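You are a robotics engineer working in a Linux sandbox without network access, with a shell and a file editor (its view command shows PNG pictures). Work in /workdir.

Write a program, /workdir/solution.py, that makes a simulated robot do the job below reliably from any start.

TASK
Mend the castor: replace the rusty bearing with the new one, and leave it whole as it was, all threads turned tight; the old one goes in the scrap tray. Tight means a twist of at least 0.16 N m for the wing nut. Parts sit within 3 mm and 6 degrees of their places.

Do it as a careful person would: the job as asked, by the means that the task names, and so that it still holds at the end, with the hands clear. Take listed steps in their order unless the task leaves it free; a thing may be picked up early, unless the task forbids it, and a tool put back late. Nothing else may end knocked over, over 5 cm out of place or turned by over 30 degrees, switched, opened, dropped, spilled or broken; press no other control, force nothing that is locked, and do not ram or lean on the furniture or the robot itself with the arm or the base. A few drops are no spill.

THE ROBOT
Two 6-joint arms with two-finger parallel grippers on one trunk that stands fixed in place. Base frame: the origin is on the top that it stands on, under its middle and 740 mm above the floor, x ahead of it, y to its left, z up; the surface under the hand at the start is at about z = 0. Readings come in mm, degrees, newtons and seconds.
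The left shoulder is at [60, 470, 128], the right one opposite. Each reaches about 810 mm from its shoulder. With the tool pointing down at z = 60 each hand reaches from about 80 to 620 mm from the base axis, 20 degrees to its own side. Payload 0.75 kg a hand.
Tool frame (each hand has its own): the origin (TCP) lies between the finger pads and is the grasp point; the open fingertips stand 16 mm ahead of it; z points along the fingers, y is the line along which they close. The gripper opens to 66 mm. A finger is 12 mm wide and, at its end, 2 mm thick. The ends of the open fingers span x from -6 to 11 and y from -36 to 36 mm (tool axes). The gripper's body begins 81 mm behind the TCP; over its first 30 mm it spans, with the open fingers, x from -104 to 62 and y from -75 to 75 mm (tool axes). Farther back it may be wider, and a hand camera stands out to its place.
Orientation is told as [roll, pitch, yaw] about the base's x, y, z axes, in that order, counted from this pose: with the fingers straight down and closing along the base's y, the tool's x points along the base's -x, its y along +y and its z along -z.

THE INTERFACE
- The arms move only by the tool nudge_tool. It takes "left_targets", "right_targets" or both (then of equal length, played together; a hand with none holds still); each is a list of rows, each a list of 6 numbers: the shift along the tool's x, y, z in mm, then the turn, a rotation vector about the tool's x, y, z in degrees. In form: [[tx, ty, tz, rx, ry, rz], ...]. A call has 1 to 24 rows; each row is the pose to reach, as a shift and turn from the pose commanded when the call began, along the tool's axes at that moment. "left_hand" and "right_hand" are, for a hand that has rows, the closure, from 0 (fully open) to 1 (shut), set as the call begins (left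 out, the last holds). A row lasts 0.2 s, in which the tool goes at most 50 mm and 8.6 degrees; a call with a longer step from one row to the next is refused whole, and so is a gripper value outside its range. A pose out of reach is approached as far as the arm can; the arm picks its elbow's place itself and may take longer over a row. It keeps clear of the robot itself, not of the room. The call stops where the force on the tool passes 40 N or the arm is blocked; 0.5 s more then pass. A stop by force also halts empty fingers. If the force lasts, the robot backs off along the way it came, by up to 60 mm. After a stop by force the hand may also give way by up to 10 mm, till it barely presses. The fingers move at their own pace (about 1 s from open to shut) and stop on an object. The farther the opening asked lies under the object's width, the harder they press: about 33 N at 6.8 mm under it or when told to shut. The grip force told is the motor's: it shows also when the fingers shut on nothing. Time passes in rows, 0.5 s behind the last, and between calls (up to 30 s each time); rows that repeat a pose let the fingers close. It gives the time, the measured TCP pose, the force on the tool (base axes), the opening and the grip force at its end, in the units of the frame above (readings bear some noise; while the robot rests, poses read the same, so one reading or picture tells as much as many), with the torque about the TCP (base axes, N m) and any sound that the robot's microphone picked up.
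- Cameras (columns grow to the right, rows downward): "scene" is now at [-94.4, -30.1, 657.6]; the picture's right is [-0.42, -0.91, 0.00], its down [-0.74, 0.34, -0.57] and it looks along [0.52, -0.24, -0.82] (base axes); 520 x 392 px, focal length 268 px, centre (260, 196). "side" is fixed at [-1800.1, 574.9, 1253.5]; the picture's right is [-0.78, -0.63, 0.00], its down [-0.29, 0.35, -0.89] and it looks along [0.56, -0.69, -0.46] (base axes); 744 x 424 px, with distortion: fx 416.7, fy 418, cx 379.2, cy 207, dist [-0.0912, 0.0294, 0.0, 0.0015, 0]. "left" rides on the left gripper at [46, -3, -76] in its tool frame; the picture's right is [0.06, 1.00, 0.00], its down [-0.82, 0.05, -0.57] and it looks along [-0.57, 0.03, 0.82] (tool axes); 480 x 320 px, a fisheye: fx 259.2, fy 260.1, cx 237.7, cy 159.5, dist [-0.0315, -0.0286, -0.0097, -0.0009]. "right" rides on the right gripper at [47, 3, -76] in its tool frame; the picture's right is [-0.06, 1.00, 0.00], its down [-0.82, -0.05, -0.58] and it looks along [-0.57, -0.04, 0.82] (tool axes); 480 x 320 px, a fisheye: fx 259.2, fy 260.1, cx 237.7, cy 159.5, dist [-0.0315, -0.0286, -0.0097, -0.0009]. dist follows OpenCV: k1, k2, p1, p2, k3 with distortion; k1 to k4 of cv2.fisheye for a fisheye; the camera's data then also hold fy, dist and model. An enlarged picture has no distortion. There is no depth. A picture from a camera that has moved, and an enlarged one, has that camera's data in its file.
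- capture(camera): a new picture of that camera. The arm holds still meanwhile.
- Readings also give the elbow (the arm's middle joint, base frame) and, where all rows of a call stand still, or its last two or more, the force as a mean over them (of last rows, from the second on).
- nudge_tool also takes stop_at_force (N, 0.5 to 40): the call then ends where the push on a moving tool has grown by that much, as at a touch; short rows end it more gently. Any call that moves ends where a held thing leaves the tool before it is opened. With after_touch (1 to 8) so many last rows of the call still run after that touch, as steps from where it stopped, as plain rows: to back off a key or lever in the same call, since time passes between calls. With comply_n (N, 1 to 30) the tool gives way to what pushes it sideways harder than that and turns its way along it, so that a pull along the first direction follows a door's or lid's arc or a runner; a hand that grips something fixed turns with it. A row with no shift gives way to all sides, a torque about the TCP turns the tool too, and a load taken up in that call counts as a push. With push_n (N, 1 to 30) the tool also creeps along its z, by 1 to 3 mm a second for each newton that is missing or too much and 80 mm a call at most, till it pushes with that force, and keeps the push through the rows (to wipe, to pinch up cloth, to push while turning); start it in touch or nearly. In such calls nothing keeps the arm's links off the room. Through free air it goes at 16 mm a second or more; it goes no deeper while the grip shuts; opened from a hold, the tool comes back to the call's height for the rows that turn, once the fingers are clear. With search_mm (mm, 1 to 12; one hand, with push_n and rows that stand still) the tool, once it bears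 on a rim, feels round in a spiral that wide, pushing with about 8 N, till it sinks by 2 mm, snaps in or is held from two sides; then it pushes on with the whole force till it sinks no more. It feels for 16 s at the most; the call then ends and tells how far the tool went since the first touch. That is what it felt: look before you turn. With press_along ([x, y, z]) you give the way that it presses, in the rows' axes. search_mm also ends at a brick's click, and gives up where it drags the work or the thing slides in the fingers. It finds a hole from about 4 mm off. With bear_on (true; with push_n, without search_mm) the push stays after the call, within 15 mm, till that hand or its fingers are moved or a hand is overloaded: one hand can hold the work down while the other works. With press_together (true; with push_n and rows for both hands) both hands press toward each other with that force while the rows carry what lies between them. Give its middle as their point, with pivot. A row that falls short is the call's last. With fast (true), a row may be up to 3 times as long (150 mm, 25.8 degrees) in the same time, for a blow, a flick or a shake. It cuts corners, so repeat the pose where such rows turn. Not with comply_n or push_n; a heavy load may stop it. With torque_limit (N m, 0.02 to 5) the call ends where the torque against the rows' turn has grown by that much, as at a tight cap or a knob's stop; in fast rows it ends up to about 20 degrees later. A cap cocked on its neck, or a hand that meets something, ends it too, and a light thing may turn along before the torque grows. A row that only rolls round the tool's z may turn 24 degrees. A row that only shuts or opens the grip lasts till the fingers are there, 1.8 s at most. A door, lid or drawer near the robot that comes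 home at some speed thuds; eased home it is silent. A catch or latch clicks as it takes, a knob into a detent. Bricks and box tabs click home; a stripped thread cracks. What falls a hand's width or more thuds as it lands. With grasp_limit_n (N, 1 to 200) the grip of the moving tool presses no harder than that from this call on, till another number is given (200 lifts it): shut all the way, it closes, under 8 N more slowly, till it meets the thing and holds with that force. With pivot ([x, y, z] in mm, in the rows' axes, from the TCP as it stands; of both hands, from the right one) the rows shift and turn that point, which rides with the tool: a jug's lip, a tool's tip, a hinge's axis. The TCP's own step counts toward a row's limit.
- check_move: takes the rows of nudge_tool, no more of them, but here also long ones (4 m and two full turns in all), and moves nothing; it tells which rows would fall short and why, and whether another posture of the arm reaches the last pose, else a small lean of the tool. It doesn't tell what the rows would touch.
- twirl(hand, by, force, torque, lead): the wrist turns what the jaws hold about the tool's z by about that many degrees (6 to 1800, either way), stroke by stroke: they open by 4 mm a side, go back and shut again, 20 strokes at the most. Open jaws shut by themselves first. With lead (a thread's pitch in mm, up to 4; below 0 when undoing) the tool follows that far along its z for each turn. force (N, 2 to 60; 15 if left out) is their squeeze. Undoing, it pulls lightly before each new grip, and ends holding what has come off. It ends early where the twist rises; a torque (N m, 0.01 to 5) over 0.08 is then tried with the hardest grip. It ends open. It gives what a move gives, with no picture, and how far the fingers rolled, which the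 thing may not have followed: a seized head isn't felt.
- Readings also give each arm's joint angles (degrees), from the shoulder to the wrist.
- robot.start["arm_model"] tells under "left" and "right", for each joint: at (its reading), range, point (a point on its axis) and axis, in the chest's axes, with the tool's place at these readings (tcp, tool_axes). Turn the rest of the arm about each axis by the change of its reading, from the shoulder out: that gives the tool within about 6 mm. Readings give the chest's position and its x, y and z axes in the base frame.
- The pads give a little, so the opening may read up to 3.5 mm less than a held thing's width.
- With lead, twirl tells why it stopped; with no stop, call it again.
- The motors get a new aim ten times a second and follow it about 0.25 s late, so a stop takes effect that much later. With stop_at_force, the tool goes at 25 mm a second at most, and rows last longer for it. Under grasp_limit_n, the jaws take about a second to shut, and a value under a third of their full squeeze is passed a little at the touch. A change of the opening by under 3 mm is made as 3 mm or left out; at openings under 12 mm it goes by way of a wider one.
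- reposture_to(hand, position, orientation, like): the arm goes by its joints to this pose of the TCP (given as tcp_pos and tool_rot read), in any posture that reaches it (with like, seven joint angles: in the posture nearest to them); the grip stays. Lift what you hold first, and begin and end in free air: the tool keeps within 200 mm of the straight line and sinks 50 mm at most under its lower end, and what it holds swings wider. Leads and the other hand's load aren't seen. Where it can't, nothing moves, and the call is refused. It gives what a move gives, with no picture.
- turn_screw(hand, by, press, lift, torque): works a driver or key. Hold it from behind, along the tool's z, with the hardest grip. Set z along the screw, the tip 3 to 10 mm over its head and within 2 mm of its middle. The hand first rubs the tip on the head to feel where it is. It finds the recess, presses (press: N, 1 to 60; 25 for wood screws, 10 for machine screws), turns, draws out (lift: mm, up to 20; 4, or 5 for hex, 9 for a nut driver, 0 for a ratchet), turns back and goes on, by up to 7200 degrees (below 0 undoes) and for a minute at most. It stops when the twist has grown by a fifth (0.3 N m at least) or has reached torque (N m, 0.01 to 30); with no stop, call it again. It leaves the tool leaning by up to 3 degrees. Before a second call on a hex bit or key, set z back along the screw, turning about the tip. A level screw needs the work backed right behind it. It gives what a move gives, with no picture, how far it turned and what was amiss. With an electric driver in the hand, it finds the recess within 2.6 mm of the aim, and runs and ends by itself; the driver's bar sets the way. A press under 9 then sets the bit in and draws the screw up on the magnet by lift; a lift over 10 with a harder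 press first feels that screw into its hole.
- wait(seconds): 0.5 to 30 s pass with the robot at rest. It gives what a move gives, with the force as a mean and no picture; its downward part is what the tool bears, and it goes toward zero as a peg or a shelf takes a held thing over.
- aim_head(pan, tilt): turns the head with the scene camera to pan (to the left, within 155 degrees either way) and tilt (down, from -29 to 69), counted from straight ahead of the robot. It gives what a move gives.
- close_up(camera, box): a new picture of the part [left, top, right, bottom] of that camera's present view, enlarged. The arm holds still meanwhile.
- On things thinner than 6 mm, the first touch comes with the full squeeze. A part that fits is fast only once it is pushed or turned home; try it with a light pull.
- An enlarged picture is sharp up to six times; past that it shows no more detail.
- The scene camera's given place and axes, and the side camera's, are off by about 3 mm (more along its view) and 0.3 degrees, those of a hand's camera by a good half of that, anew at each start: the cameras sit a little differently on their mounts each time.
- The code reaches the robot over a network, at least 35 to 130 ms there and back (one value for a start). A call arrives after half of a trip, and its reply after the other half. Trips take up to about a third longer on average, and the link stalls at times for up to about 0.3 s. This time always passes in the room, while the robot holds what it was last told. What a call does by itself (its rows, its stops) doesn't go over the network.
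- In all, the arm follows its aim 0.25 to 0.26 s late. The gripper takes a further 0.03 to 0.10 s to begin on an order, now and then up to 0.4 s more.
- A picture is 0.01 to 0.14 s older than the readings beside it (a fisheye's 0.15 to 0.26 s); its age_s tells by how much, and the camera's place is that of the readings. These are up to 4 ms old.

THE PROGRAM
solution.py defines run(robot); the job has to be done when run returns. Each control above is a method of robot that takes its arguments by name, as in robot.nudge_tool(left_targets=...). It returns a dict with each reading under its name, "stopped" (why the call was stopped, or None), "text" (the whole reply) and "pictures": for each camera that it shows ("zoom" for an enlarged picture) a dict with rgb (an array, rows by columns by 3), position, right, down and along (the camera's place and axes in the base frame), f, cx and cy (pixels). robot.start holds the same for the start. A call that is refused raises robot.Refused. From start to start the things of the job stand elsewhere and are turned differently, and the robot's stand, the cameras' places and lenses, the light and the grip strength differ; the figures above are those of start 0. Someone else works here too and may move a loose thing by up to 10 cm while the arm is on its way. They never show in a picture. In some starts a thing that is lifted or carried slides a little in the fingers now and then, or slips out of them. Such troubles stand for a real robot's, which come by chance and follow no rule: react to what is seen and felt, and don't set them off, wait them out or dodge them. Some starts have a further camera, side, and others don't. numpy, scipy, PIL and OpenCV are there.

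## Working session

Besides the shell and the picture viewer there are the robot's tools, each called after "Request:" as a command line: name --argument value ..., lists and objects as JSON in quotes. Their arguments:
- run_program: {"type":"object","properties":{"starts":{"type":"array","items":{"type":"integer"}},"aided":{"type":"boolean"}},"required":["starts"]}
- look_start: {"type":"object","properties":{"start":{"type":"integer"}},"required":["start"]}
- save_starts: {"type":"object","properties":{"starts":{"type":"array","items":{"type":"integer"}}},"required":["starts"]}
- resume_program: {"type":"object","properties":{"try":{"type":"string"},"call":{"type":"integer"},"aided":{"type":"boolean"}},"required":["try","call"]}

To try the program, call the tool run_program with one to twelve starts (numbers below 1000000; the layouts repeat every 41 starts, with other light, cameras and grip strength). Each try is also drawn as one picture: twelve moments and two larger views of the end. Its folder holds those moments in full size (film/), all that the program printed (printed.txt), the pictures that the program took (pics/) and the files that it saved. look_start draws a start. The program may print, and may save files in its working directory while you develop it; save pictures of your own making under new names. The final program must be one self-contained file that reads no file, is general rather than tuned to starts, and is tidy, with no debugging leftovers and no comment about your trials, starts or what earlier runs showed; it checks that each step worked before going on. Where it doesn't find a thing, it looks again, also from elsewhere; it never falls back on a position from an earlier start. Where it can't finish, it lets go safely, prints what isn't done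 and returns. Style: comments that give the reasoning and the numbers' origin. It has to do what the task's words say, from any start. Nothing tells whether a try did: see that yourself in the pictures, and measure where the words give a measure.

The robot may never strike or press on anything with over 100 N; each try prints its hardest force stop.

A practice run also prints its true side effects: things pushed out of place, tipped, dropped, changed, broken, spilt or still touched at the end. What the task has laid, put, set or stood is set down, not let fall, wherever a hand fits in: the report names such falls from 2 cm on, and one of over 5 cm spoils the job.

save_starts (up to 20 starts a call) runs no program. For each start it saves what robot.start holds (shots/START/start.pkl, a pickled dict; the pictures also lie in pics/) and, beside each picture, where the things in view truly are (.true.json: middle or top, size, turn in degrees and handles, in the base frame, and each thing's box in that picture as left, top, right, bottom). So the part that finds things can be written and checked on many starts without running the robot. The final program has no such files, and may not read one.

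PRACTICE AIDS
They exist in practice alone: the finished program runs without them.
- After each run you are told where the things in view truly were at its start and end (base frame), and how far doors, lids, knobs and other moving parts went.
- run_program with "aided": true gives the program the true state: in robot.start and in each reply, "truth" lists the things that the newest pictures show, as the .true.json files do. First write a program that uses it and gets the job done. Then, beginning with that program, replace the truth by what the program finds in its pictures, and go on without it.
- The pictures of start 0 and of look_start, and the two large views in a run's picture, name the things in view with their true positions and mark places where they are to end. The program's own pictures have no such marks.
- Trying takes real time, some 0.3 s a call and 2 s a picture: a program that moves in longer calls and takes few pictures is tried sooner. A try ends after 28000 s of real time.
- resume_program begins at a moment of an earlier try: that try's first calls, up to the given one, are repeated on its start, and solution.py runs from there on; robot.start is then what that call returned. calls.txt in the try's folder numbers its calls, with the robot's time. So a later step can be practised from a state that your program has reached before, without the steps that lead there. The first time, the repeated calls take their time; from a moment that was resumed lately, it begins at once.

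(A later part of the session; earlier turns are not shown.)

```bash
cd /workdir; cat src/c_arm.py src/d_room.py
```

```text
# ---------------------------------------------------------------------------------------------
# The arms
# ---------------------------------------------------------------------------------------------

class Link:
    """Calls the robot and remembers the newest value of every reading."""

    def __init__(self, robot):
        self.robot, self.state, self.mat_hues = robot, dict(robot.start), {}

    def __call__(self, control, **arguments):
        try:
            reply = getattr(self.robot, control)(**arguments)
        except self.robot.Refused as refusal:
            raise Mishap(f"{control} was refused: {refusal}") from None
        self.state.update(reply)
        return reply

    def picture(self, camera, box=None):
        if box is None:
            picture = self("capture", camera=camera)["pictures"][camera]
        else:
            picture = self("close_up", camera=camera, box=[float(b) for b in box])["pictures"]["zoom"]
        return View(picture, camera, self.mat_hues.get(camera, np.zeros(2)))

    def learn_hue(self, view, points):
        """Most of these points are on the mat: that gives its hue as this camera sees it."""
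        view.mat_hue = view.mat_hue + np.median(view.colour(points[view.shows(points)]), 0)[:2]
        self.mat_hues[view.camera] = view.mat_hue


class Chain:
    """An arm's kinematics, from the model that the robot gives of itself."""
    JOINTS = [0, 1, 3, 4, 5, 6]  # the third of the seven readings belongs to no joint

    def __init__(self, model, chest, chest_axes):
        frame = np.array(chest_axes, float).T
        self.rest = np.array(model["at"], float)[self.JOINTS]
        self.range = np.array(model["range"], float)[self.JOINTS]
        self.points = np.array(model["point"], float)[self.JOINTS] @ frame.T + chest
        self.axes = unit(np.array(model["axis"], float)[self.JOINTS] @ frame.T)
        self.p = frame @ model["tcp"] + chest
        u, _, vt = np.linalg.svd(frame @ np.array(model["tool_axes"]).T)
        self.R = u @ vt
        self.shoulder, elbow, wrist = self.points[[1, 2, 4]]
        self.length, self.hand = norm(elbow - self.shoulder) + norm(wrist - elbow), norm(self.p - wrist)

    def links(self, q):
        """The TCP's place and axes, and a point on each joint with its axis."""
        R, t, points, axes = LEVEL, np.zeros(3), [], []
        turns = Rotation.from_rotvec(self.axes * (q - self.rest)[:, None], degrees=True).as_matrix()
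        for turn, point, axis in zip(turns, self.points, self.axes):
            points.append(R @ point + t)
            axes.append(R @ axis)
            R, t = R @ turn, t + R @ (point - turn @ point)
        return R @ self.p + t, R @ self.R, np.array(points), np.array(axes)

    def forward(self, q):
        """The TCP's place and axes, and their change per degree of each joint."""
        p, R, points, axes = self.links(q)
        return p, R, np.vstack([np.radians(np.cross(axes, p - points)).T, axes.T])

    def inverse(self, p, R, q=None):
        if q is None:
            q = self.rest.copy()
            q[0] += self.axes[0, 2] * wrap(bearing_of(p - self.hand * R[:, 2] - self.shoulder))
            q[5] += rotvec(R @ self.forward(q)[1].T) @ self.forward(q)[2][3:, 5]
        for _ in range(30):
            at, axes, J = self.forward(q)
            step = np.linalg.solve(J.T @ J + 1e-4 * np.eye(6), J.T @ np.r_[p - at, rotvec(R @ axes.T)])
            q = q + step * min(1, 15 / max(abs(step).max(), 1e-9))
            if abs(step).max() < 0.01:
                break
        return q

    def slack(self, p, R):
        """How much farther the wrist could be from the shoulder, in mm."""
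        return self.length - norm(p - self.hand * R[:, 2] - self.shoulder)


class Arm:
    """Moves one arm. Its poses are true ones: the readings, corrected by what its camera saw."""
    PLAY = np.array([0.25, 0.58, 0.30, 0.2, 0.08, 0.2])  # degrees that friction keeps each joint behind
    NEAR = (115, 0, 365, 250)  # the part of the hand's picture that holds the fingertips and the work

    def __init__(self, link, side):
        self.link, self.side, state = link, side, link.state
        self.chain = Chain(state["arm_model"][side], np.array(state["chest position"]), state["chest axes"])
        self.lag = np.zeros(6)
        self.shift, self.skew = np.zeros(3), LEVEL  # from the pose as read to the true one
        self.errors = []  # poses, each with the shift and skew that were seen there
        self.mount = None  # from the camera's given place to its true one, in the tool frame
        self.part, self.grasp = None, None  # what is held, and its pose in the tool frame

    def reading(self, name):
        return np.array(self.link.state[f"{self.side}_{name}"], float)

    def read_pose(self):
        turn = Rotation.from_euler("xyz", self.reading("tool_rot"), degrees=True)
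        return self.reading("tcp_pos"), turn.as_matrix() @ DOWN

    def pose(self):
        p, R = self.read_pose()
        return p + self.shift, self.skew @ R

    def tip(self):
        p, R = self.pose()
        return p + R @ TIP

    def gap(self):
        return float(self.reading("finger_gap"))

    def load(self):
        """The pose of the part that is held."""
        p, R = self.pose()
        return p + R @ self.grasp[0], R @ self.grasp[1]

    def set_load(self, place, axes):
        p, R = self.pose()
        self.grasp = R.T @ (place - p), R.T @ axes

    def pose_for_load(self, place, heading):
        """The tool's pose that has the held part upright with its foot at this place."""
        R = tool_axes(heading, 0)
        R = righting(R @ self.grasp[1][:, 2]) @ R
        return place - R @ self.grasp[0], R

    def joints(self):
        """The joint angles, which are read to 0.1 degree, refined by the finer reading of the pose."""
        q = self.reading("joint angles")[Chain.JOINTS]
        (p, R), (at, axes, J) = self.read_pose(), self.chain.forward(q)
        sure = 1 / np.repeat([0.15, 0.06], 3)
        A, miss = J * sure[:, None], sure * np.r_[p - at, rotvec(R @ axes.T)]
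        return q + np.clip(np.linalg.solve(A.T @ A + np.eye(6) / 0.04 ** 2, A.T @ miss), -0.1, 0.1)

    def slack(self, p, R):
        return self.chain.slack(p - self.shift, self.skew.T @ R)

    def joints_for(self, p, R, slack=10):
        """The joint angles for a pose, or None if it isn't within easy reach."""
        if self.slack(p, R) < slack:
            return None
        q = self.chain.inverse(p - self.shift, self.skew.T @ R)
        within = ((q > self.chain.range[:, 0] + 3) & (q < self.chain.range[:, 1] - 3)).all()
        # Rolled farther than this, the gripper's bracket would come against the forearm.
        return q if within and abs(q[5]) < 112 and norm(self.chain.forward(q)[0] + self.shift - p) < 1 else None

    def heading(self, p):
        """The way that the arm points when it reaches for p."""
        return bearing_of(p - self.chain.shoulder)

    def nudge(self, rows, gap=None, **options):
        if gap is not None:
            options[f"{self.side}_hand"] = float(np.clip(1 - gap / OPEN, 0, 1))
        stopped = self.link("nudge_tool", **{f"{self.side}_targets": rows}, **options)["stopped"]
        if self.part and (self.gap() < self.part.width - 9 or "left the tool" in (stopped or "")):
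            name, self.part, self.lag = self.part.name, None, np.zeros(6)
            raise Mishap(f"the {name} has left the fingers")
        if stopped:
            self.lag = np.zeros(6)
            if not {"torque_limit", "search_mm", "stop_at_force"} & options.keys():
                raise Mishap(stopped)
        return stopped

    def drive(self, path, rest=0, **options):
        """Play a list of joint angles, one a row, each led by the play of its joints."""
        path, rows = [self.joints()] + list(path), []
        p0, R0, _ = self.chain.forward(path[0] + self.lag)
        for i in range(1, len(path)):
            trend = path[min(i + 2, len(path) - 1)] - path[max(min(i - 1, len(path) - 4), 0)]
            self.lag += (np.sign(trend) * self.PLAY - self.lag) * np.clip((abs(trend) - 0.03) / 0.05, 0, 1)
            p, R, _ = self.chain.forward(path[i] + self.lag)
            rows.append(np.r_[R0.T @ (p - p0), rotvec(R0.T @ R)].tolist())
        self.nudge(rows + rows[-1:] * rest, **options)
        self.lag = np.clip(path[-1] + self.lag - self.joints(), -self.PLAY, self.PLAY)

    @staticmethod
    def easing(distance, angle, speed):
        """Row by row, the share of a move that starts and ends softly (250 mm/s^2, 30 degrees/s)."""
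        seconds = max(1.5 * distance / speed, 1.5 * angle / 30, np.sqrt(6 * distance / 250))
        count = max(int(np.ceil(seconds / 0.2)), 1)
        t = np.arange(1, count + 1) / count
        return t * t * (3 - 2 * t)

    def play(self, path, rest=0, **options):
        """Like drive, in as many calls as it takes."""
        for start in range(0, len(path), 22):
            self.drive(path[start:start + 22], rest * (start + 22 >= len(path)), **options)

    def swing(self, goal, **options):
        """Go to these joint angles, each joint at a steady share of its way."""
        q = self.joints()
        poses = [self.chain.forward(q + (goal - q) * t) for t in np.linspace(0, 1, 7)]
        distance = 6 * max(norm(a[0] - b[0]) for a, b in zip(poses, poses[1:]))
        angle = 6 * max(norm(rotvec(a[1].T @ b[1])) for a, b in zip(poses, poses[1:]))
        self.play([q + (goal - q) * t for t in self.easing(distance, angle, 190)], **options)

    def line(self, p, R=None, speed=80, **options):
        """Go in a straight line."""
        (p0, R0), path = self.pose(), [self.joints()]
        at, axes, _ = self.chain.forward(path[0])
        turn = rotvec((R0 if R is None else R) @ R0.T)
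        for t in self.easing(norm(p - p0), norm(turn), speed):
            step = at + (p - p0) * t, rot(*turn * t) @ axes
            if self.chain.slack(*step) < min(1, self.chain.slack(at, axes)):
                raise Mishap("a straight move would lead out of reach")
            path.append(self.chain.inverse(*step, path[-1]))
        self.play(path[1:], **options)

    def trim(self, p, R, **options):
        """Make up a small miss, if possible without the shoulder's joints, which move in jerks."""
        q, (p0, R0) = self.joints(), self.pose()
        J, miss = self.chain.forward(q)[2], np.r_[p - p0, rotvec(R @ R0.T)]
        sure = 1 / np.array([0.3, 0.3, 0.5, 0.8, 0.8, 0.8])  # mm and degrees that matter alike
        choices = []
        for free, price in (([2, 3, 4, 5], 0), ([0, 2, 3, 4, 5], 1), ([1, 2, 3, 4, 5], 5), (range(6), 6)):
            A, step = J[:, free] * sure[:, None], np.zeros(6)
            step[list(free)] = np.linalg.solve(A.T @ A + np.eye(len(free)), A.T @ (sure * miss))
            choices.append((norm(sure * (J @ step - miss)) ** 2 + price, step))
        step = min(choices, key=lambda choice: choice[0])[1]
        self.drive([q + step * t for t in (0.3, 0.7, 1)], **options)

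    def reach(self, p, R, within=1.0, tries=4, **options):
        """Go to a pose and make up for what the soft joints fall short."""
        for _ in range(tries):
            p0, R0 = self.pose()
            angle = norm(rotvec(R @ R0.T))
            if norm(p - p0) < within and angle < 2:
                break
            (self.trim if norm(p - p0) < 10 and angle < 3 else self.line)(p, R, **options)

    def roll(self, angle, rise=0.0, pace=22.5, **options):
        """Turn about the tool's z, clockwise from above, by `pace` degrees a row."""
        count = max(int(np.ceil(abs(angle) / pace)), 1)
        return self.nudge([[0, 0, -rise * i / count, 0, 0, angle * i / count] for i in range(1, count + 1)],
                          **options)

    def press(self, force, rows=8, way=-UP, **options):
        """Creep along `way` till the hand presses with this force, or back till it does no more."""
        self.nudge([[0.0] * 6] * rows, push_n=force, press_along=(way @ self.read_pose()[1]).tolist(), **options)

    def relax(self):
        """Sink to a touch. That stop unbends the arm, which would else spring aside when the fingers open."""
        self.nudge([[*(-8 * UP @ self.read_pose()[1]), 0, 0, 0]], stop_at_force=1)

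    def open(self, gap=OPEN):
        self.part = None
        self.nudge([[0.0] * 6], gap)

    def take(self, part, place, axes):
        """Shut the fingers on a part in that pose; their gap tells whether they have got it."""
        self.nudge([[0.0] * 6], 0, grasp_limit_n=part.squeeze)
        # The pads give by up to 3.5 mm, and rubber a little more.
        if not -4.5 < self.gap() - part.width < 2.5:
            raise Mishap(f"the fingers are {self.gap():.0f} mm apart on the {part.name}")
        self.part = part
        self.set_load(place, axes)

    def look(self, box=NEAR):
        """A picture from the hand, with the camera's true place and the fingers marked as in the way."""
        view = self.link.picture(self.side, box)
        p, R = self.read_pose()
        view.p = p + self.shift + self.skew @ (view.p - p + R @ self.mount)
        view.R = self.skew @ view.R
        view.block(Shape([Fingers(self.gap())]), *self.pose())
        if self.part:
            self.check_load(view)
        return view

    def check_load(self, view):
        """See how the held part really sits, since it may slide and tip in the fingers."""
        part = self.part
        fit = find_pose(view, part.shape, *self.load(), 2, part.turn(3, 3), (part.hold + 3) * UP)
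        if fit.quality > Fit.FAIR:
            self.set_load(fit.p, fit.R)
        view.load_seen = fit.quality > Fit.FAIR
        view.block(part.shape, *self.load())

    def calibrate(self):
        """Find how the camera really sits on the hand, from where it sees the fingertips."""
        view, (p, R) = self.link.picture(self.side, self.NEAR), self.read_pose()
        fit = Fit(view, Fingers(self.gap()), p, R, 2.5, 0)
        if fit.quality > 0.8:
            self.mount = R.T @ (p - fit.p)
            # The upper third of the picture lies between the fingertips and the foot of the arm.
            pixels = np.array(list(itertools.product(*np.linspace((9, 9), view.size * [0.98, 0.35], 30).T)))
            self.link.learn_hue(view, view.p + 300 * view.ray(pixels))

    def correct(self, view, fit, place, keep=True):
        """What was fitted is known to stand upright at `place`: blame the difference on the readings."""
        (p, R), back = self.pose(), righting(fit.R[:, 2])
        self.shift, self.skew = self.shift + place + back @ (p - fit.p) - p, back @ self.skew
        view.p, view.R = place + back @ (view.p - fit.p), back @ view.R
        if keep:
            self.errors = [error for error in self.errors if norm(error[0] - p) > 25] + [(p, R, self.shift, self.skew)]

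    def recall(self, p, R):
        """Expect the readings to err at this pose as they did at the most similar one."""
        if self.errors:
            self.shift, self.skew = min(self.errors, key=lambda error: norm(error[0] - p)
                                        + norm(rotvec(error[1].T @ R)))[2:]


# ---------------------------------------------------------------------------------------------
# What is known of the table
# ---------------------------------------------------------------------------------------------

class Column:
    """An obstacle that stands on the table: a rectangle grown by a radius, up to some height."""

    def __init__(self, p, top, radius=0.0, half=(0, 0), R=LEVEL):
        self.p, self.top, self.radius, self.half, self.R = p * FLAT, top, radius, np.array(half), R

    @classmethod
    def of(cls, box, p, R):
        return cls(p + R @ (box.low + box.high) / 2, box.high[2], 0, (box.high - box.low)[:2] / 2, R)

    def distance(self, points):
        out = abs((points - self.p) @ self.R[:, :2]) - self.half
        beside = norm(np.maximum(out, 0), axis=-1) + np.minimum(out.max(-1), 0) - self.radius
        above = points[..., 2] - self.top
        return np.hypot(np.maximum(beside, 0), np.maximum(above, 0)) + np.minimum(np.maximum(beside, above), 0)

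    def rim(self, margin):
        corners = np.array(list(itertools.product((-1, 1), repeat=2))) * self.half @ self.R[:, :2].T
        return (self.p + corners[:, None] + circle(self.radius + margin)).reshape(-1, 3)


class Chart:
    """A picture redrawn as a plan of the level z, between two corners."""

    def __init__(self, view, low, high, z=4.0, cell=2.5):
        self.view, self.low, self.z, self.cell = view, np.array(low[:2], float), z, cell
        x, y = np.meshgrid(np.arange(low[0], high[0], cell), np.arange(low[1], high[1], cell))
        self.points = np.dstack([x, y, np.full(x.shape, z)])
        self.seen, self.colour = view.shows(self.points), view.colour(self.points)
        # The mat's hue varies by 0.04, and steel, which is the most like it, is 0.2 away.
        self.mat = self.seen & (norm(self.colour[..., :2], axis=-1) < 0.11)

    def covered_by(self, columns, margin=5):
        """The cells on which these columns appear from the camera."""
        mask, eye = np.zeros(self.seen.shape, np.uint8), self.view.p
        for column in columns:
            rim, top = column.rim(margin), min(column.top + margin, eye[2] - 10)
            outline = np.vstack([rim, eye + (rim - eye) * (eye[2] - self.z) / (eye[2] - top)])
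            cells = np.round((outline[:, :2] - self.low) / self.cell).astype(np.int32)
            cv2.fillConvexPoly(mask, cv2.convexHull(cells), 1)
        return mask > 0

    def patches(self, mask, least):
        """The connected pieces of a mask that cover so many mm^2, the largest first."""
        labels = ndimage.label(ndimage.binary_opening(mask & self.seen))[0]
        areas = np.bincount(labels.ravel())[1:] * self.cell ** 2
        return [labels == i + 1 for i in np.argsort(-areas) if areas[i] >= least]

    def rectangle(self, patch):
        """The middle of the smallest rectangle round a patch, and the direction of its long side."""
        middle, sides, angle = cv2.minAreaRect(self.points[patch][:, :2].astype(np.float32))
        return np.r_[middle, 0], angle + 90 * (sides[1] > sides[0])

    def distances(self, mask):
        """A function that tells how far points are from the mask, seen from above."""
        table = ndimage.distance_transform_edt(~mask) * self.cell
        return lambda points: ndimage.map_coordinates(
            table, ((points[:, :2] - self.low) / self.cell).T[::-1], order=1, mode="nearest")

    def spots(self, part, ignored):
        """Places where something of this part's size and hue lies on a plain ground, the best first."""
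        known = self.seen & ~ignored
        like = known & ~self.mat & hue_is(self.colour, part.hue)
        size = min(part.radius, 22) / self.cell
        inner, outer = (cv2.getStructuringElement(cv2.MORPH_ELLIPSE, (2 * int(r) + 1,) * 2).astype(np.float32)
                        for r in (size + 1, part.radius / self.cell + 16 / self.cell))
        near, around = (cv2.filter2D(like.astype(np.float32), -1, disc / disc.sum()) for disc in (inner, outer))
        score = ndimage.gaussian_filter(near - around, 4 / self.cell)
        peaks = (score == ndimage.maximum_filter(score, int(30 / self.cell))) & (score > 0.1)
        return self.points[peaks][np.argsort(-score[peaks])] * FLAT


class Room:
    """Where things are, and how near a hand comes to them."""
    LOW, HIGH = (-20, -500), (620, 500)  # the part of the table that the hands reach
    TALL = 275  # large things that aren't ours may be as high as the leaflet

    def __init__(self):
        self.castor, self.axes = None, None  # the castor's frame
        self.tray = None  # its pose
        self.stack = {part: part.seat * UP for part in [OLD] + KEPT}  # their feet, from the castor's origin
        self.wings = 0.0  # the direction of the nut's wings, while it is on the stem
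        self.lying = {}  # parts and their poses
        self.to_bulk, self.to_clutter = None, None  # distances to large strange things, and to all but bare mat

    def stem_shape(self, without=None):
        """The stem with the rings on it. The nut isn't round, and is dealt with by itself."""
        return Shape([STEM], [(solid, at) for part, at in self.stack.items() if part not in (NUT, without)
                              for solid in part.solids])

    def castor_columns(self):
        return ([Column.of(box, self.castor, self.axes) for box in FRAME]
                + [Column(self.castor, 128, 25), Column(self.castor, STEM_TOP, 8)]
                + [Column(self.castor, at[2] + part.height, part.radius + 1) for part, at in self.stack.items()])

    def grounds(self):
        """The outlines of the plate and the tray, on which a part could come to lie."""
        return [Column.of(PLATE, self.castor, self.axes)] + ([Column.of(TRAY, *self.tray)] if self.tray else [])

    def tray_walls(self):
        (p, R), (x, y, top) = self.tray, TRAY.high
        return [Column(p + R @ [a * (x - 2), b * (y - 2), 0], top, 2, (abs(b) * x, abs(a) * y), R)
                for a, b in ((1, 0), (-1, 0), (0, 1), (0, -1))]

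    def columns(self, without=None, plate=True):
        return (self.castor_columns() + [Column.of(PLATE, self.castor, self.axes)] * plate
                + (self.tray_walls() if self.tray else [])
                + [self.column_of(part) for part in self.lying if part is not without])

    def column_of(self, part):
        p, R = self.lying[part]
        middle, hull = p + R @ part.middle, p + part.hull() @ R.T
        return Column(middle, hull[:, 2].max(), norm((hull - middle) * FLAT, axis=1).max())

    def in_tray(self, place):
        return bool(self.tray) and TRAY.hollow.holds((place * FLAT - self.tray[0]) @ self.tray[1] + 9 * UP)

    def floor(self, place):
        if self.in_tray(place):
            return TRAY.hollow.low[2]
        return PLATE.high[2] * PLATE.holds((place * FLAT - self.castor) @ self.axes + UP)

    def clearance(self, p, R, gap, columns, load=()):
        """The least room round a hand in this pose, less a margin that grows away from its fingertips."""
        balls = np.vstack([BODY, Fingers(gap).hull(), np.c_[np.reshape(load, (-1, 3)), np.zeros(len(load))]])
        points = p + balls[:, :3] @ R.T
        room = np.min([column.distance(points) for column in columns], 0)
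        room = np.minimum(room, np.hypot(self.to_bulk(points), np.maximum(points[:, 2] - self.TALL, 0)))
        room[:len(BODY)] = np.minimum(room, points[:, 2])[:len(BODY)]
        # The hand's attitude is sure to some 3 degrees: a twentieth of the lever.
        return (room - balls[:, 3] - 0.05 * norm(balls[:, :3] - TIP, axis=1)).min()

    def arm_clearance(self, arm, q, gap, columns):
        """The same for these joint angles, with the forearm and whatever the hand holds."""
        p, R, joints, _ = arm.chain.links(q)
        load = arm.grasp[0] + arm.part.hull() @ arm.grasp[1].T if arm.part else ()
        forearm = np.linspace(joints[2], joints[4], 10)
        return min(self.clearance(p + arm.shift, arm.skew @ R, gap, columns, load),
                   min(column.distance(forearm).min() for column in columns) - 45)
```

```bash
cd /workdir; cat src/e_find.py
```

```text
# ---------------------------------------------------------------------------------------------
# Getting about, and finding things
# ---------------------------------------------------------------------------------------------

class Scout:
    """Moves the hands from place to place, and keeps the Room up to date."""
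    LEAN = 15  # lets the hands reach over the stem, and still grips a flat ring low on both sides
    GATE = 242  # the height at which fingertips and held parts pass over the stem

    def __init__(self, robot):
        self.link, self.room = Link(robot), Room()
        self.arms = [Arm(self.link, side) for side in ("left", "right")]
        self.fitter = None  # the arm that works on the castor

    def home_pose(self, arm):
        """Over the arm's own side of the table, where it hides none of the work from the head."""
        place = np.array([240, 0.8 * arm.chain.shoulder[1], 320])
        return place, tool_axes(arm.heading(place), self.LEAN)

    def go_home(self, arm):
        p, R = self.home_pose(arm)
        if norm(arm.pose()[0] - p) > 40:
            self.travel(arm, p, R)

    def travel(self, arm, p, R):
        """Go to a pose by the shortest of some simple routes that keeps clear of everything."""
        arm.recall(p, R)
        start, goal = arm.joints(), arm.joints_for(p, R, slack=3)
        if goal is None:
            raise Mishap("a pose is out of reach")
        if self.room.to_bulk is None:
            return arm.swing(goal, rest=2)  # nothing is known yet, but the hands begin above everything
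        stops, exits = [start, goal], []
        for ways_out in (self.ways_out(arm, start), self.ways_out(arm, goal)):
            first = len(stops)
            stops += ways_out
            own = range(first, len(stops))
            exits.append([()] + [(i,) for i in own] + [(i, j) for i in own for j in own[-1:] if i != j])
        places = [arm.chain.forward(q)[0] for q in stops]
        routes = [(0, *out, *back[::-1], 1) for out, back in itertools.product(*exits)]
        routes.sort(key=lambda route: sum(norm(places[i] - places[j]) + 60 for i, j in zip(route, route[1:])))
        columns, legs = self.room.columns(), {}

        def room_at(q):
            return min(self.room.arm_clearance(arm, q, arm.gap(), columns), arm.chain.forward(q)[0][2] - 35)

        def spare(i, j):
            """The soft arm strays by some 15 mm on its way, but less near the ends of it."""
            if (i, j) not in legs:
                count = int(max(norm(places[i] - places[j]) / 14, abs(stops[i] - stops[j]).max() / 6)) + 2
                legs[i, j] = min(room_at(q) - min(16, *(room - 2 + 0.1 * norm(arm.chain.forward(q)[0] - place)
                                                        for room, place in ends))
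                                 for q in np.linspace(stops[i], stops[j], count))
            return legs[i, j]

        ends = [(room_at(start), places[0]), (room_at(goal), places[1])]
        for allowance, route in itertools.product((0, 8), routes):
            if all(spare(i, j) >= -allowance for i, j in zip(route, route[1:])):
                for i in route[1:]:
                    arm.swing(stops[i], rest=2 * (i == 1))
                return None
        raise Mishap("there is no clear way")

    def ways_out(self, arm, q):
        """Joint angles above and behind a pose; the last are high up and drawn in toward the shoulder."""
        p, R, _ = arm.chain.forward(q)
        p, R = p + arm.shift, arm.skew @ R
        back = -unit(R[:, 0] * -FLAT)
        poses = [(p + rise * UP + behind * back, R) for rise, behind in ((70, 0), (10, 90), (70, 90), (210, 0), (150, 90))
                 if p[2] + rise < 330]
        out = (p - arm.chain.shoulder) * FLAT
        high = arm.chain.shoulder * FLAT + unit(out) * np.clip(norm(out) - 100, 250, 430) + 300 * UP
        poses.append((high, tool_axes(arm.heading(p), self.LEAN)))
        return [q for pose in poses if (q := arm.joints_for(*pose)) is not None]

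    def close_up(self, view, place, radius):
        """An enlarged picture of what that view showed round a place."""
        middle, half = view.project(place), radius * view.f[0] / norm(place - view.p) * 1.15
        box = np.r_[np.maximum(middle - half, 0), np.minimum(middle + half, view.size)]
        for arm in self.arms:
            if arm.side == view.camera:
                return arm.look(box)
        return self.link.picture(view.camera, box)

    def head_views(self):
        """Pictures of the table with the arms out of the way: straight ahead, then to either side."""
        for arm in self.arms:
            self.go_home(arm)
        for pan in (0, -30, 30):
            self.link("aim_head", pan=pan, tilt=58)
            view = self.link.picture("scene")
            self.link.learn_hue(view, Chart(view, (60, -350), (480, 350), cell=10).points)
            yield view

    def hand_views(self):
        """Pictures from the hands: round the castor, which hides things from the head, then farther off."""
        room = self.room
        away = bearing_of(room.castor)
        places = [room.castor + 110 * toward(away + angle) for angle in (0, 60, -60, 180)]
        for place in places + [np.array([x, y, 0]) for x in (380, 160) for y in (-250, 0, 250)]:
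            for arm, turn in itertools.product(sorted(self.arms, key=lambda a: norm(a.chain.shoulder - place)), (1, 0)):
                # Along the head's line of sight, the castor would be in the way once more.
                heading = arm.heading(place) + turn * 45 * np.sign(arm.heading(place))
                p, R = place - 150 * toward(heading) + 230 * UP, tool_axes(heading, self.LEAN)
                q = arm.joints_for(p, R)
                if q is not None and room.arm_clearance(arm, q, OPEN, room.columns()) > 25 and not arm.part:
                    self.use(arm)
                    self.travel(arm, p, R)
                    view = arm.look(None)
                    fit = find_pose(view, Shape([PLATE], room.stem_shape().solids), room.castor, room.axes, 6, [1.5, 1.5, 1],
                                    80 * UP)
                    if fit.quality > Fit.FAIR:
                        arm.correct(view, fit, room.castor, keep=False)  # from so far off, it is only rough
                    yield view
                    break

    def use(self, arm):
        """Make room for this arm, and have its camera ready."""
        for other in self.arms:
            if other is not arm:
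                self.go_home(other)
        for turn in (0, -25, 25):
            if arm.mount is None:
                p, R = self.home_pose(arm)
                self.travel(arm, p, rot(z=turn) @ R)
                arm.open()
                arm.calibrate()
        if arm.mount is None:
            raise Impasse(f"the {arm.side} hand's camera doesn't show its fingers")

    def find_castor(self, view):
        """The red bumper high over a blue plate; the leaflet's drawings of them are too small to pass."""
        room = self.room
        low, high = (Chart(view, room.LOW, room.HIGH, z) for z in (9, BUMPER.seat + 14))
        for plate in low.patches(hue_is(low.colour, "blue"), 5000):
            middle, along = low.rectangle(plate)
            for red in high.patches(hue_is(high.colour, "red") & (norm((high.points - middle) * FLAT, axis=2) < 90), 1200):
                place = high.points[red].mean(0) * FLAT
                axes = rot(z=along + 180 * (toward(along) @ (middle - place) < 0))
                fit = find_pose(self.close_up(view, place + 100 * UP, 150), Shape([PLATE], room.stem_shape().solids),
                                place, axes, [8, 5, 2], [0.3, 0.3, 4])
                if fit.quality > Fit.FAIR:
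                    room.castor, room.axes = fit.p * FLAT, righting(fit.R[:, 2]) @ fit.R
                    return True
        return False

    def find_tray(self, view):
        chart = Chart(view, self.room.LOW, self.room.HIGH, z=20)
        for patch in chart.patches(hue_is(chart.colour, "orange"), 4000):
            middle, along = chart.rectangle(patch)
            fit = find_pose(self.close_up(view, middle, 110), Shape([TRAY]), middle, rot(z=along - 90), [5, 5, 0], [0, 0, 5])
            if fit.quality > Fit.FAIR:
                self.room.tray = fit.p * FLAT, fit.R
                return True
        return False

    def map_table(self, view):
        """Note where the mat is bare, what else stands on it, and which parts are no longer where they lay."""
        room = self.room
        chart = Chart(view, np.subtract(room.LOW, 60), np.add(room.HIGH, 60))
        for part, (p, _) in list(room.lying.items()):
            spot = norm((chart.points - p) * FLAT, axis=2) < part.radius + 10
            # Steel may mirror the mat's hue, but it isn't so evenly bright.
            if chart.mat[spot].mean() > 0.95 and chart.colour[spot][:, 2].std() < 0.04:
                del room.lying[part]
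        clutter = ndimage.binary_opening(~chart.mat)
        strange = clutter & ~chart.covered_by(room.columns() + room.grounds(), 12)
        room.to_clutter = chart.distances(clutter)
        room.to_bulk = chart.distances(np.any([~chart.seen, *chart.patches(strange, 4500)], 0))

    def identify(self, view, part, place):
        """The part's pose, if it is what lies at about that place."""
        fits = [Fit(view, part.shape, place + self.room.floor(place) * UP, rot(z=yaw), [6, 6, 3], part.turn(2, 15), part.middle)
                for yaw in ((0, 45, 90, 135) if part.winged else (0,))]
        fit = max(fits, key=lambda f: f.quality)
        fit = Fit(view, part.shape, fit.p, fit.R, 2, part.turn(1.5, 5), part.middle)
        return fit if fit.quality > Fit.FAIR and self.looks_like(view, part, fit) else None

    @staticmethod
    def looks_like(view, part, fit):
        """Several rings have much the same outline: tell them apart by their colour."""
        top = part.solids[0].outline[:, 1].max()
        points = fit.p + (circle(0.85 * part.solids[0].outline[:, 0].max(), 36) + 0.9 * top * UP) @ fit.R.T
        points = points[view.shows(points)]
        return len(points) > 5 and hue_is(view.colour(points), part.hue).mean() > 0.3

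    def search_view(self, view, part):
        room = self.room
        chart = Chart(view, room.LOW, room.HIGH, part.height / 2 + 2)
        # Seen at a grazing angle, nothing can be told apart.
        grazing = norm((chart.points - view.p) * FLAT, axis=2) > 1.6 * view.p[2]
        spots = chart.spots(part, grazing | chart.covered_by(room.columns(plate=False), 3))
        for place in spots[room.to_bulk(spots) > 10][:4]:
            zoom = self.close_up(view, place, 60)
            fit = self.identify(zoom, part, place)
            if fit:
                # From afar the distance is unsure, but the part lies on the table.
                middle = zoom.on_plane(zoom.project(fit.p + fit.R @ part.middle), room.floor(place) + part.middle[2])
                room.lying[part] = middle - part.middle, righting(fit.R[:, 2]) @ fit.R
                return True
        return False

    def loose_parts(self):
        """The parts whose place isn't known."""
        known = [*self.room.stack, *self.room.lying, *(arm.part for arm in self.arms)]
        return [part for part in [NEW, OLD] + KEPT if part not in known]

    def take_stock(self):
        """Look the table over, and search for whatever is missing."""
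        room = self.room
        room.tray = None
        for view in self.head_views():
            if room.castor is None and not self.find_castor(view):
                continue
            if room.tray is None:
                self.find_tray(view)
                self.map_table(view)
            for part in self.loose_parts():
                self.search_view(view, part)
            if room.tray:
                break
        if room.castor is None:
            raise Impasse("the castor is nowhere to be seen")
        self.fitter = min(self.arms, key=lambda arm: norm(arm.chain.shoulder - room.castor))
        if self.loose_parts() or not room.tray:
            self.meet_castor()
            for view in self.hand_views():
                if (room.tray or self.find_tray(view)) and all([self.search_view(view, p) for p in self.loose_parts()]):
                    break

    def meet_castor(self):
        """The fitter's first look at the castor, from so far off that its unknown error does no harm."""
        arm, room = self.fitter, self.room
        heading = arm.heading(room.castor)
        for behind, turn in ((75, 0), (100, 0), (75, 20)):
            if arm.errors:
                return
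            self.use(arm)
            self.travel(arm, room.castor - behind * toward(heading + turn) + 255 * UP, tool_axes(heading + turn, self.LEAN))
            view = arm.look()
            middle = (BUMPER.seat + BUMPER.height / 2) * UP
            chart = Chart(view, room.castor - 70, room.castor + 70, middle[2], cell=1.5)
            for red in chart.patches(hue_is(chart.colour, "red"), 1200)[:1]:
                rough = Fit(view, room.stem_shape(), chart.points[red].mean(0) * FLAT, LEVEL, [4, 4, 6], [3, 3, 0], middle)
                fit = find_pose(view, room.stem_shape(), rough.p, rough.R, 2, [2, 2, 0], middle)
                if fit.quality > Fit.FAIR:
                    arm.correct(view, fit, room.castor)
        if not arm.errors:
            raise Impasse("the hand's camera doesn't find the castor")
```

```bash
cd /workdir; sed -n 1,320p src/f_job.py
```

```text
# ---------------------------------------------------------------------------------------------
# The job
# ---------------------------------------------------------------------------------------------

class Job(Scout):
    ASIDE, SCRAP, CASTOR = "aside", "in the scrap tray", "on the castor"
    HOVER = 60  # the height from which the hand looks at what lies on the table
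    TIGHT = 0.32  # N m: twice what is asked, since the wrist's friction blurs the reading by half of that

    def __init__(self, robot):
        super().__init__(robot)
        self.tight = True  # the nut
        self.steps = ([(part, self.ASIDE) for part in KEPT[::-1]] + [(OLD, self.SCRAP)]
                      + [(part, self.CASTOR) for part in [NEW] + KEPT])

    # ----- On the table -----

    def stance(self, arm, part, place, headings, leans, least=1.0):
        """The most natural attitude, and opening, in which the hand has room to come down on a place."""
        room, natural = self.room, arm.heading(place)
        columns, options = room.columns(without=part), []
        for heading, lean in itertools.product(headings, leans):
            options.append((abs(wrap(heading - natural)) / 25 + abs(lean - leans[0]) / 7, heading, lean))
        best = np.inf, None
        for cost, heading, lean in sorted(options):
            R = tool_axes(heading, lean)
            p = place + max(part.hold, 2.5) * UP - R @ part.pinch
            if cost > best[0] or arm.slack(p + self.HOVER * UP, R) < 15:
                continue
            for gap, price in ((OPEN, 0), (min(part.width + 7, OPEN), 1)):
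                spare = min(room.clearance(p + rise * UP, R, gap, columns) for rise in (0, 20, 40, self.HOVER))
                total = cost + price + max(12 - spare, 0) ** 2 / 15
                if spare > least and total < best[0]:
                    q = arm.joints_for(p, R)
                    if q is not None and room.arm_clearance(arm, q, gap, columns) > least - 20 * bool(arm.part):
                        best = total, (R, gap)
        return best[1]

    def headings_round(self, arm, place):
        return arm.heading(place) + np.arange(-105, 106, 7.5)

    def least_lean(self, height=THREAD_END + NUT.hold):
        """As upright as the fitter can be at this height on the stem; at full stretch it would jerk."""
        arm, place = self.fitter, self.room.castor + (height + TIP[2]) * UP
        return next((lean for lean in np.arange(0, 10, 0.5)
                     if arm.slack(place, tool_axes(arm.heading(place), lean)) > 20), 10)

    def grasp_for(self, arm, part, least):
        place, axes = self.room.lying[part]
        if part.winged:
            wings = bearing_of(axes[:, 0])
            return self.stance(arm, part, place, (wings, wings + 180), self.least_lean() + np.arange(0, 25, 8), least)
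        return self.stance(arm, part, place, self.headings_round(arm, place), (self.LEAN, 22, 29, 36), least)

    def pick_up(self, part, arms):
        """With the first of these arms that can."""
        room = self.room
        # Where it is tight, the margins may be eaten into: the soft arm comes to no harm by a touch.
        arm, grasp = next(((arm, grasp) for least in (1, -4) for arm in arms
                           if (grasp := self.grasp_for(arm, part, least))), (None, None))
        if not arm:
            del room.lying[part]
            raise Mishap(f"no hand can get at the {part.name}")
        (R, gap), place = grasp, room.lying[part][0]
        p = place + max(part.hold, 2.5) * UP - R @ part.pinch
        self.use(arm)
        self.travel(arm, p + self.HOVER * UP, R)
        self.spot_lying(arm, part)
        over = p + (part.height - part.hold + 8) * UP
        arm.reach(over, R, 2, 2, rest=1)
        view = arm.look()
        fit = find_pose(view, part.shape, *room.lying[part], 2, part.turn(1, 4), part.middle)
        if fit.quality < Fit.FAIR:
            del room.lying[part]
            raise Mishap(f"the {part.name} isn't under the hand")
        arm.correct(view, fit, place)
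        axes = righting(fit.R[:, 2]) @ fit.R
        if part.winged:
            R = rot(z=wrap(bearing_of(axes[:, 0]) - bearing_of(R[:, 0]), 180)) @ R
        if gap < OPEN:
            arm.open(gap)
        arm.reach(over, R, 1.2, 3)
        arm.reach(p, R, 1.0, 3)
        arm.take(part, place, axes)
        del room.lying[part]
        arm.line(arm.pose()[0] + self.HOVER * UP)

    def spot_lying(self, arm, part, own=False):
        """Find a part below the hand, and correct the arm by it. If the hand has only just put it
        there (`own`), it is rather the part's place that isn't known exactly."""
        room, view = self.room, arm.look()
        place, axes = room.lying.pop(part)
        fit = find_pose(view, part.shape, place, axes, 4, part.turn(2, 6), part.middle)
        if fit.quality < Fit.GOOD or not self.looks_like(view, part, fit):
            chart = Chart(view, place - 70, place + 70, place[2] + part.height / 2, cell=1.5)
            found = (self.identify(view, part, spot) for spot in chart.spots(part, ~chart.seen)[:2])
            fit = next(filter(None, found), None)
        if not fit or tilt_of(fit.R[:, 2]) > 12 or abs(fit.p[2] - place[2]) > 15:
            raise Mishap(f"the {part.name} isn't where it lay")
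        # The readings are less than 20 mm off: any more, and it is the part that has moved.
        moved = norm((fit.p - place) * FLAT) > 20
        if own or moved:
            place = fit.p * FLAT + room.floor(fit.p) * UP
        arm.correct(view, fit, place)
        room.lying[part] = place, righting(fit.R[:, 2]) @ fit.R
        if moved and not own:
            raise Mishap(f"the {part.name} has been moved")

    def way_down(self, arm, place, least=1.0):
        """The heading in which the arm can set down what it holds at this place, or None."""
        lean = tilt_of(-arm.grasp[1][:, 2])
        stance = self.stance(arm, arm.part, place, self.headings_round(arm, place)[8:-8], [lean], least)
        return bearing_of(stance[0][:, 1]) - 90 if stance else None

    def free_spot(self, arm, taker):
        """A place on the bare mat where the arm can put its part down and the taker can pick it up."""
        room, part = self.room, arm.part
        spots = np.array(list(itertools.product(range(80, 480, 15), range(-420, 421, 15), [0])), float)
        columns = room.columns() + room.grounds()
        spare = np.minimum(room.to_clutter(spots), np.min([column.distance(spots) for column in columns], 0))
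        # Comfortably within reach, near the castor, and with room for open fingers all round.
        cost = (sum(np.maximum(abs(norm((spots - a.chain.shoulder) * FLAT, axis=1) - 400) - 60, 0) for a in (arm, taker))
                + 0.3 * norm(spots - room.castor, axis=1) + 6 * np.maximum(70 - spare, 0))
        if NEW in room.lying:
            cost += 2 * np.maximum(130 - norm(spots - room.lying[NEW][0], axis=1), 0)
        cost[spare < part.radius + 14] = np.inf
        for least, count in ((10, 60), (2, 300)):
            for spot in spots[np.argsort(cost)[:min(count, np.isfinite(cost).sum())]]:
                if self.way_down(arm, spot, least) is not None and (taker is arm or self.stance(
                        taker, part, spot, self.headings_round(taker, spot)[8:-8], (self.LEAN, 22, 29), least)):
                    return spot
        raise Impasse(f"there is no free place for the {part.name}")

    def set_down(self, arm, place):
        room, part = self.room, arm.part
        heading = self.way_down(arm, place)
        self.use(arm)
        self.travel(arm, *arm.pose_for_load(place + (self.HOVER + 10) * UP, heading))
        self.check_ground(arm, place)
        # The fingertips may reach lower than the part. The last centimetre is felt for.
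        p, R = arm.pose_for_load(place, heading)
        p = p + max(place[2] - (p + R @ TIP)[2], 0) * UP
        arm.reach(p + 11 * UP, R, 3, 2)
        for _ in range(3):
            before = arm.pose()[0][2]
            arm.press(3)
            if arm.pose()[0][2] < p[2] + 4 or arm.pose()[0][2] > before - 1:
                break
        if arm.pose()[0][2] > p[2] + 15:
            raise Mishap(f"something is in the way under the {part.name}")
        at, axes = arm.load()
        room.lying[part] = at * FLAT + place[2] * UP, righting(axes[:, 2]) @ axes
        arm.open(min(arm.gap() + 14, OPEN))
        arm.line(arm.pose()[0] + self.HOVER * UP, rest=2)
        arm.open()
        self.spot_lying(arm, part, own=True)

    def check_ground(self, arm, place):
        """Someone may have moved the tray, or have put something on the free place."""
        room = self.room
        if room.in_tray(place):
            view = arm.look(None)
            fit = find_pose(view, Shape([TRAY]), *room.tray, 6, [2, 2, 3], 14 * UP)
            chart = Chart(view, fit.p - 35, fit.p + 35)
            # The floor's sheen makes it paler than the walls, but it stays far redder than the mat.
            on_floor = (chart.colour[chart.seen][:, 0] > 0.4).mean() > 0.9
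            if fit.quality > Fit.FAIR and norm((fit.p - room.tray[0]) * FLAT) < 22 and on_floor:
                return arm.correct(view, fit, room.tray[0])
        else:
            chart = Chart(arm.look(), place - 50, place + 50)
            if not chart.patches(~chart.mat & (norm((chart.points - place) * FLAT, axis=2) < arm.part.radius + 10), 120):
                return None
        self.take_stock()
        raise Mishap("the place to set it down has changed")

    # ----- On the stem -----

    def gate_pose(self):
        arm, castor = self.fitter, self.room.castor
        R = tool_axes(arm.heading(castor), self.LEAN)
        return castor + (self.GATE + 3) * UP - R @ TIP, R

    def go_over_stem(self, p, R):
        arm = self.fitter
        self.use(arm)
        if norm((arm.tip() - self.room.castor) * FLAT) > 15:
            self.travel(arm, p, R)
        arm.reach(p, R, 5, 2, rest=1)

    def sight(self, play=2.0, doubtful=None, view=None):
        """Correct the fitter's pose by a look at the castor, leaving out a part whose place is in doubt."""
        arm, room = self.fitter, self.room
        view = view or arm.look()
        blockers = list(view.blockers)
        for part in {doubtful, NUT} & room.stack.keys():
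            view.block(part.shape, room.castor + room.stack[part], rot(z=room.wings))
        # A look down the stem tells least about the height, above all past a part in the fingers.
        fit = find_pose(view, room.stem_shape(doubtful), room.castor, LEVEL,
                        np.multiply(play, [1, 1, 0.05 if arm.part else 0.4]), np.multiply(play, [0.4, 0.4, 0]), 160 * UP)
        view.blockers = blockers
        if fit.quality < Fit.FAIR:
            raise Mishap("the castor doesn't look as it should")
        arm.correct(view, fit, room.castor)
        return view

    def fit_on_stem(self, view, part, places, spins=(0,), cocked=0):
        """The best fit of a part near any of these places, with the rest of the stack in the way."""
        room, blockers = self.room, list(view.blockers)
        view.block(room.stem_shape(without=part), room.castor, LEVEL)
        free = 0.4 if part.winged else 1.0  # the thread centres the nut; the rings have play
        fits = [Fit(view, part.shape, room.castor + at, rot(z=room.wings + spin), [free, free, 1.5],
                    part.turn(0.5 * free + cocked, 10), part.middle) for at in places for spin in spins]
        view.blockers = blockers
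        return max(fits, key=lambda fit: fit.quality * (fit.p[2] > part.seat - 3))

    def gauge(self, part, play=2.0, spins=(0,)):
        """See just how a part sits on the stem; if it isn't as expected, look all along the stem."""
        room, view = self.room, self.fitter.look()
        # A ring that has stuck near the top may hide all the rest.
        with contextlib.suppress(Mishap):
            self.sight(play, part, view)
        expected = room.stack.pop(part)
        fit = self.fit_on_stem(view, part, [expected], spins)
        # The nut mirrors the mat all over, and never shows all its edges.
        if fit.quality < (0.58 if part.winged else Fit.GOOD):
            heights = np.arange(part.seat, STEM_TOP - 3, 4)
            fit = self.fit_on_stem(view, part, [expected, *np.outer(heights, UP)],
                                   range(0, 180, 30) if part.winged else spins, cocked=0 if part.winged else 6)
        if fit.quality < Fit.FAIR or not self.looks_like(view, part, fit):
            raise Mishap(f"the {part.name} isn't on the stem")
        at = room.stack[part] = fit.p - room.castor
        if part.winged:
            # How far the wings have turned tells the nut's height more finely than its outline does.
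            turned = wrap(bearing_of(fit.R[:, 0]) - room.wings, 180)
            room.wings += turned
            reckoned = expected[2] + turned / 360 * PITCH
            if abs(at[2] - reckoned) < 2:
                at[2] = 0.75 * reckoned + 0.25 * at[2]
        elif at[2] < part.seat + 2:
            at[2] = part.seat
            self.sight(1.0, view=view)

    def seated(self, part):
        return part in self.room.stack and self.room.stack[part][2] < part.seat + 2

    def grip_on_stem(self, part):
        arm, room = self.fitter, self.room
        self.go_over_stem(*self.gate_pose())
        self.gauge(part, play=3.0)
        place, heading = room.castor + room.stack[part], arm.heading(room.castor)
        R = tool_axes(heading, self.LEAN)
        tip = place + part.hold * UP
        if part in (OLD, NEW):
            # A bearing is a tight fit, and the fingers hold that only 14 mm or more behind their tips.
            # These find room between the fork's legs, and the lean takes the gripper's body past the stem.
            R = tool_axes(heading + wrap(bearing_of(room.axes[:, 1]) - heading, 180), 28)
            tip = place + part.middle + 17 * R[:, 2]
            self.move_on_stem(place[2] + part.height + 12 - arm.tip()[2], wrap(bearing_of(-R[:, 0]) - heading))
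        over = tip * FLAT + (place[2] + part.height + 8) * UP
        arm.reach(over - R @ TIP, R, 2, 2, rest=1)
        self.sight()
        arm.reach(over - R @ TIP, R, 1.2, 3)
        arm.reach(tip - R @ TIP, R, 1.0, 4)
        arm.take(part, place, LEVEL)
        del room.stack[part]

    def move_on_stem(self, rise, turn):
        """Move the fingertips along the stem and round it, in short enough pieces that they keep to it."""
        arm = self.fitter
        pieces = int(abs(turn) / 25) + 1
        for _ in range(pieces):
            R = rot(z=turn / pieces) @ arm.pose()[1]
            arm.line(arm.tip() + rise / pieces * UP - R @ TIP, R, 60)

    def draw_off(self):
        """Lift the held part off the stem; one that sticks is pulled, but no harder than it needs."""
        arm = self.fitter
        before = arm.load()[0][2]
        if before < STEM_TOP and arm.part is not NUT:
            # The arm gives about a millimetre to the newton, so this pulls with 16 N at the most.
            arm.line(arm.pose()[0] + 16 * UP, speed=40)
            if arm.load()[0][2] - before > 10 and arm.part not in (OLD, NEW):
                self.shed()
            elif not self.force_along(UP, 14, lambda: STEM_TOP + 1 - arm.load()[0][2]):
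                arm.relax()
                raise Mishap(f"the {arm.part.name} won't come off")
        if arm.part is NUT:
            # The upright hand is near the end of its reach here, so it leans again once the nut is clear.
            arm.reach(arm.pose()[0] + max(STEM_TOP + 3 - arm.load()[0][2], 0) * UP, arm.pose()[1], 2, 1)
            p, R = self.gate_pose()
            arm.line(p - 12 * UP, R)
        else:
            arm.reach(arm.pose()[0] + (self.GATE - 6 - arm.load()[0][2]) * UP, arm.pose()[1], 5, 1)

    def force_along(self, way, force, left, most=30):
        """Press that way with a force that grows whenever the hand sticks, till no distance is `left`."""
        for _ in range(24):
            before = left()
            if before < 0:
                return True
            # Through free air the hand creeps by 3 mm a row or more: don't overshoot by much.
            self.fitter.press(force, int(np.clip(before / 3, 6, 14)), way)
            if before - left() < min(8, before / 2):
                if force == most and before - left() < 1:
                    break
                force = min(force + 6, most)
        return left() < 0

    def shed(self):
        """The ring that the held part lay on may cling to it. Rocking them on the stem parts the two."""
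        arm, room = self.fitter, self.room
        for below in [part for part in room.stack if abs(part.seat + part.height - arm.part.seat) < 1]:
            for attempt in range(11):
                view, hanging = arm.look(), arm.load()[0] - room.castor - below.height * UP
                lying = self.fit_on_stem(view, below, [room.stack[below]]).quality
                if lying > min(Fit.GOOD, self.fit_on_stem(view, below, [hanging]).quality):
                    break
                if attempt == 10:
                    raise Mishap(f"the {below.name} clings to the {arm.part.name}")
                # Higher up the stem they can be tilted more, but the ring isn't to slide down far.
```

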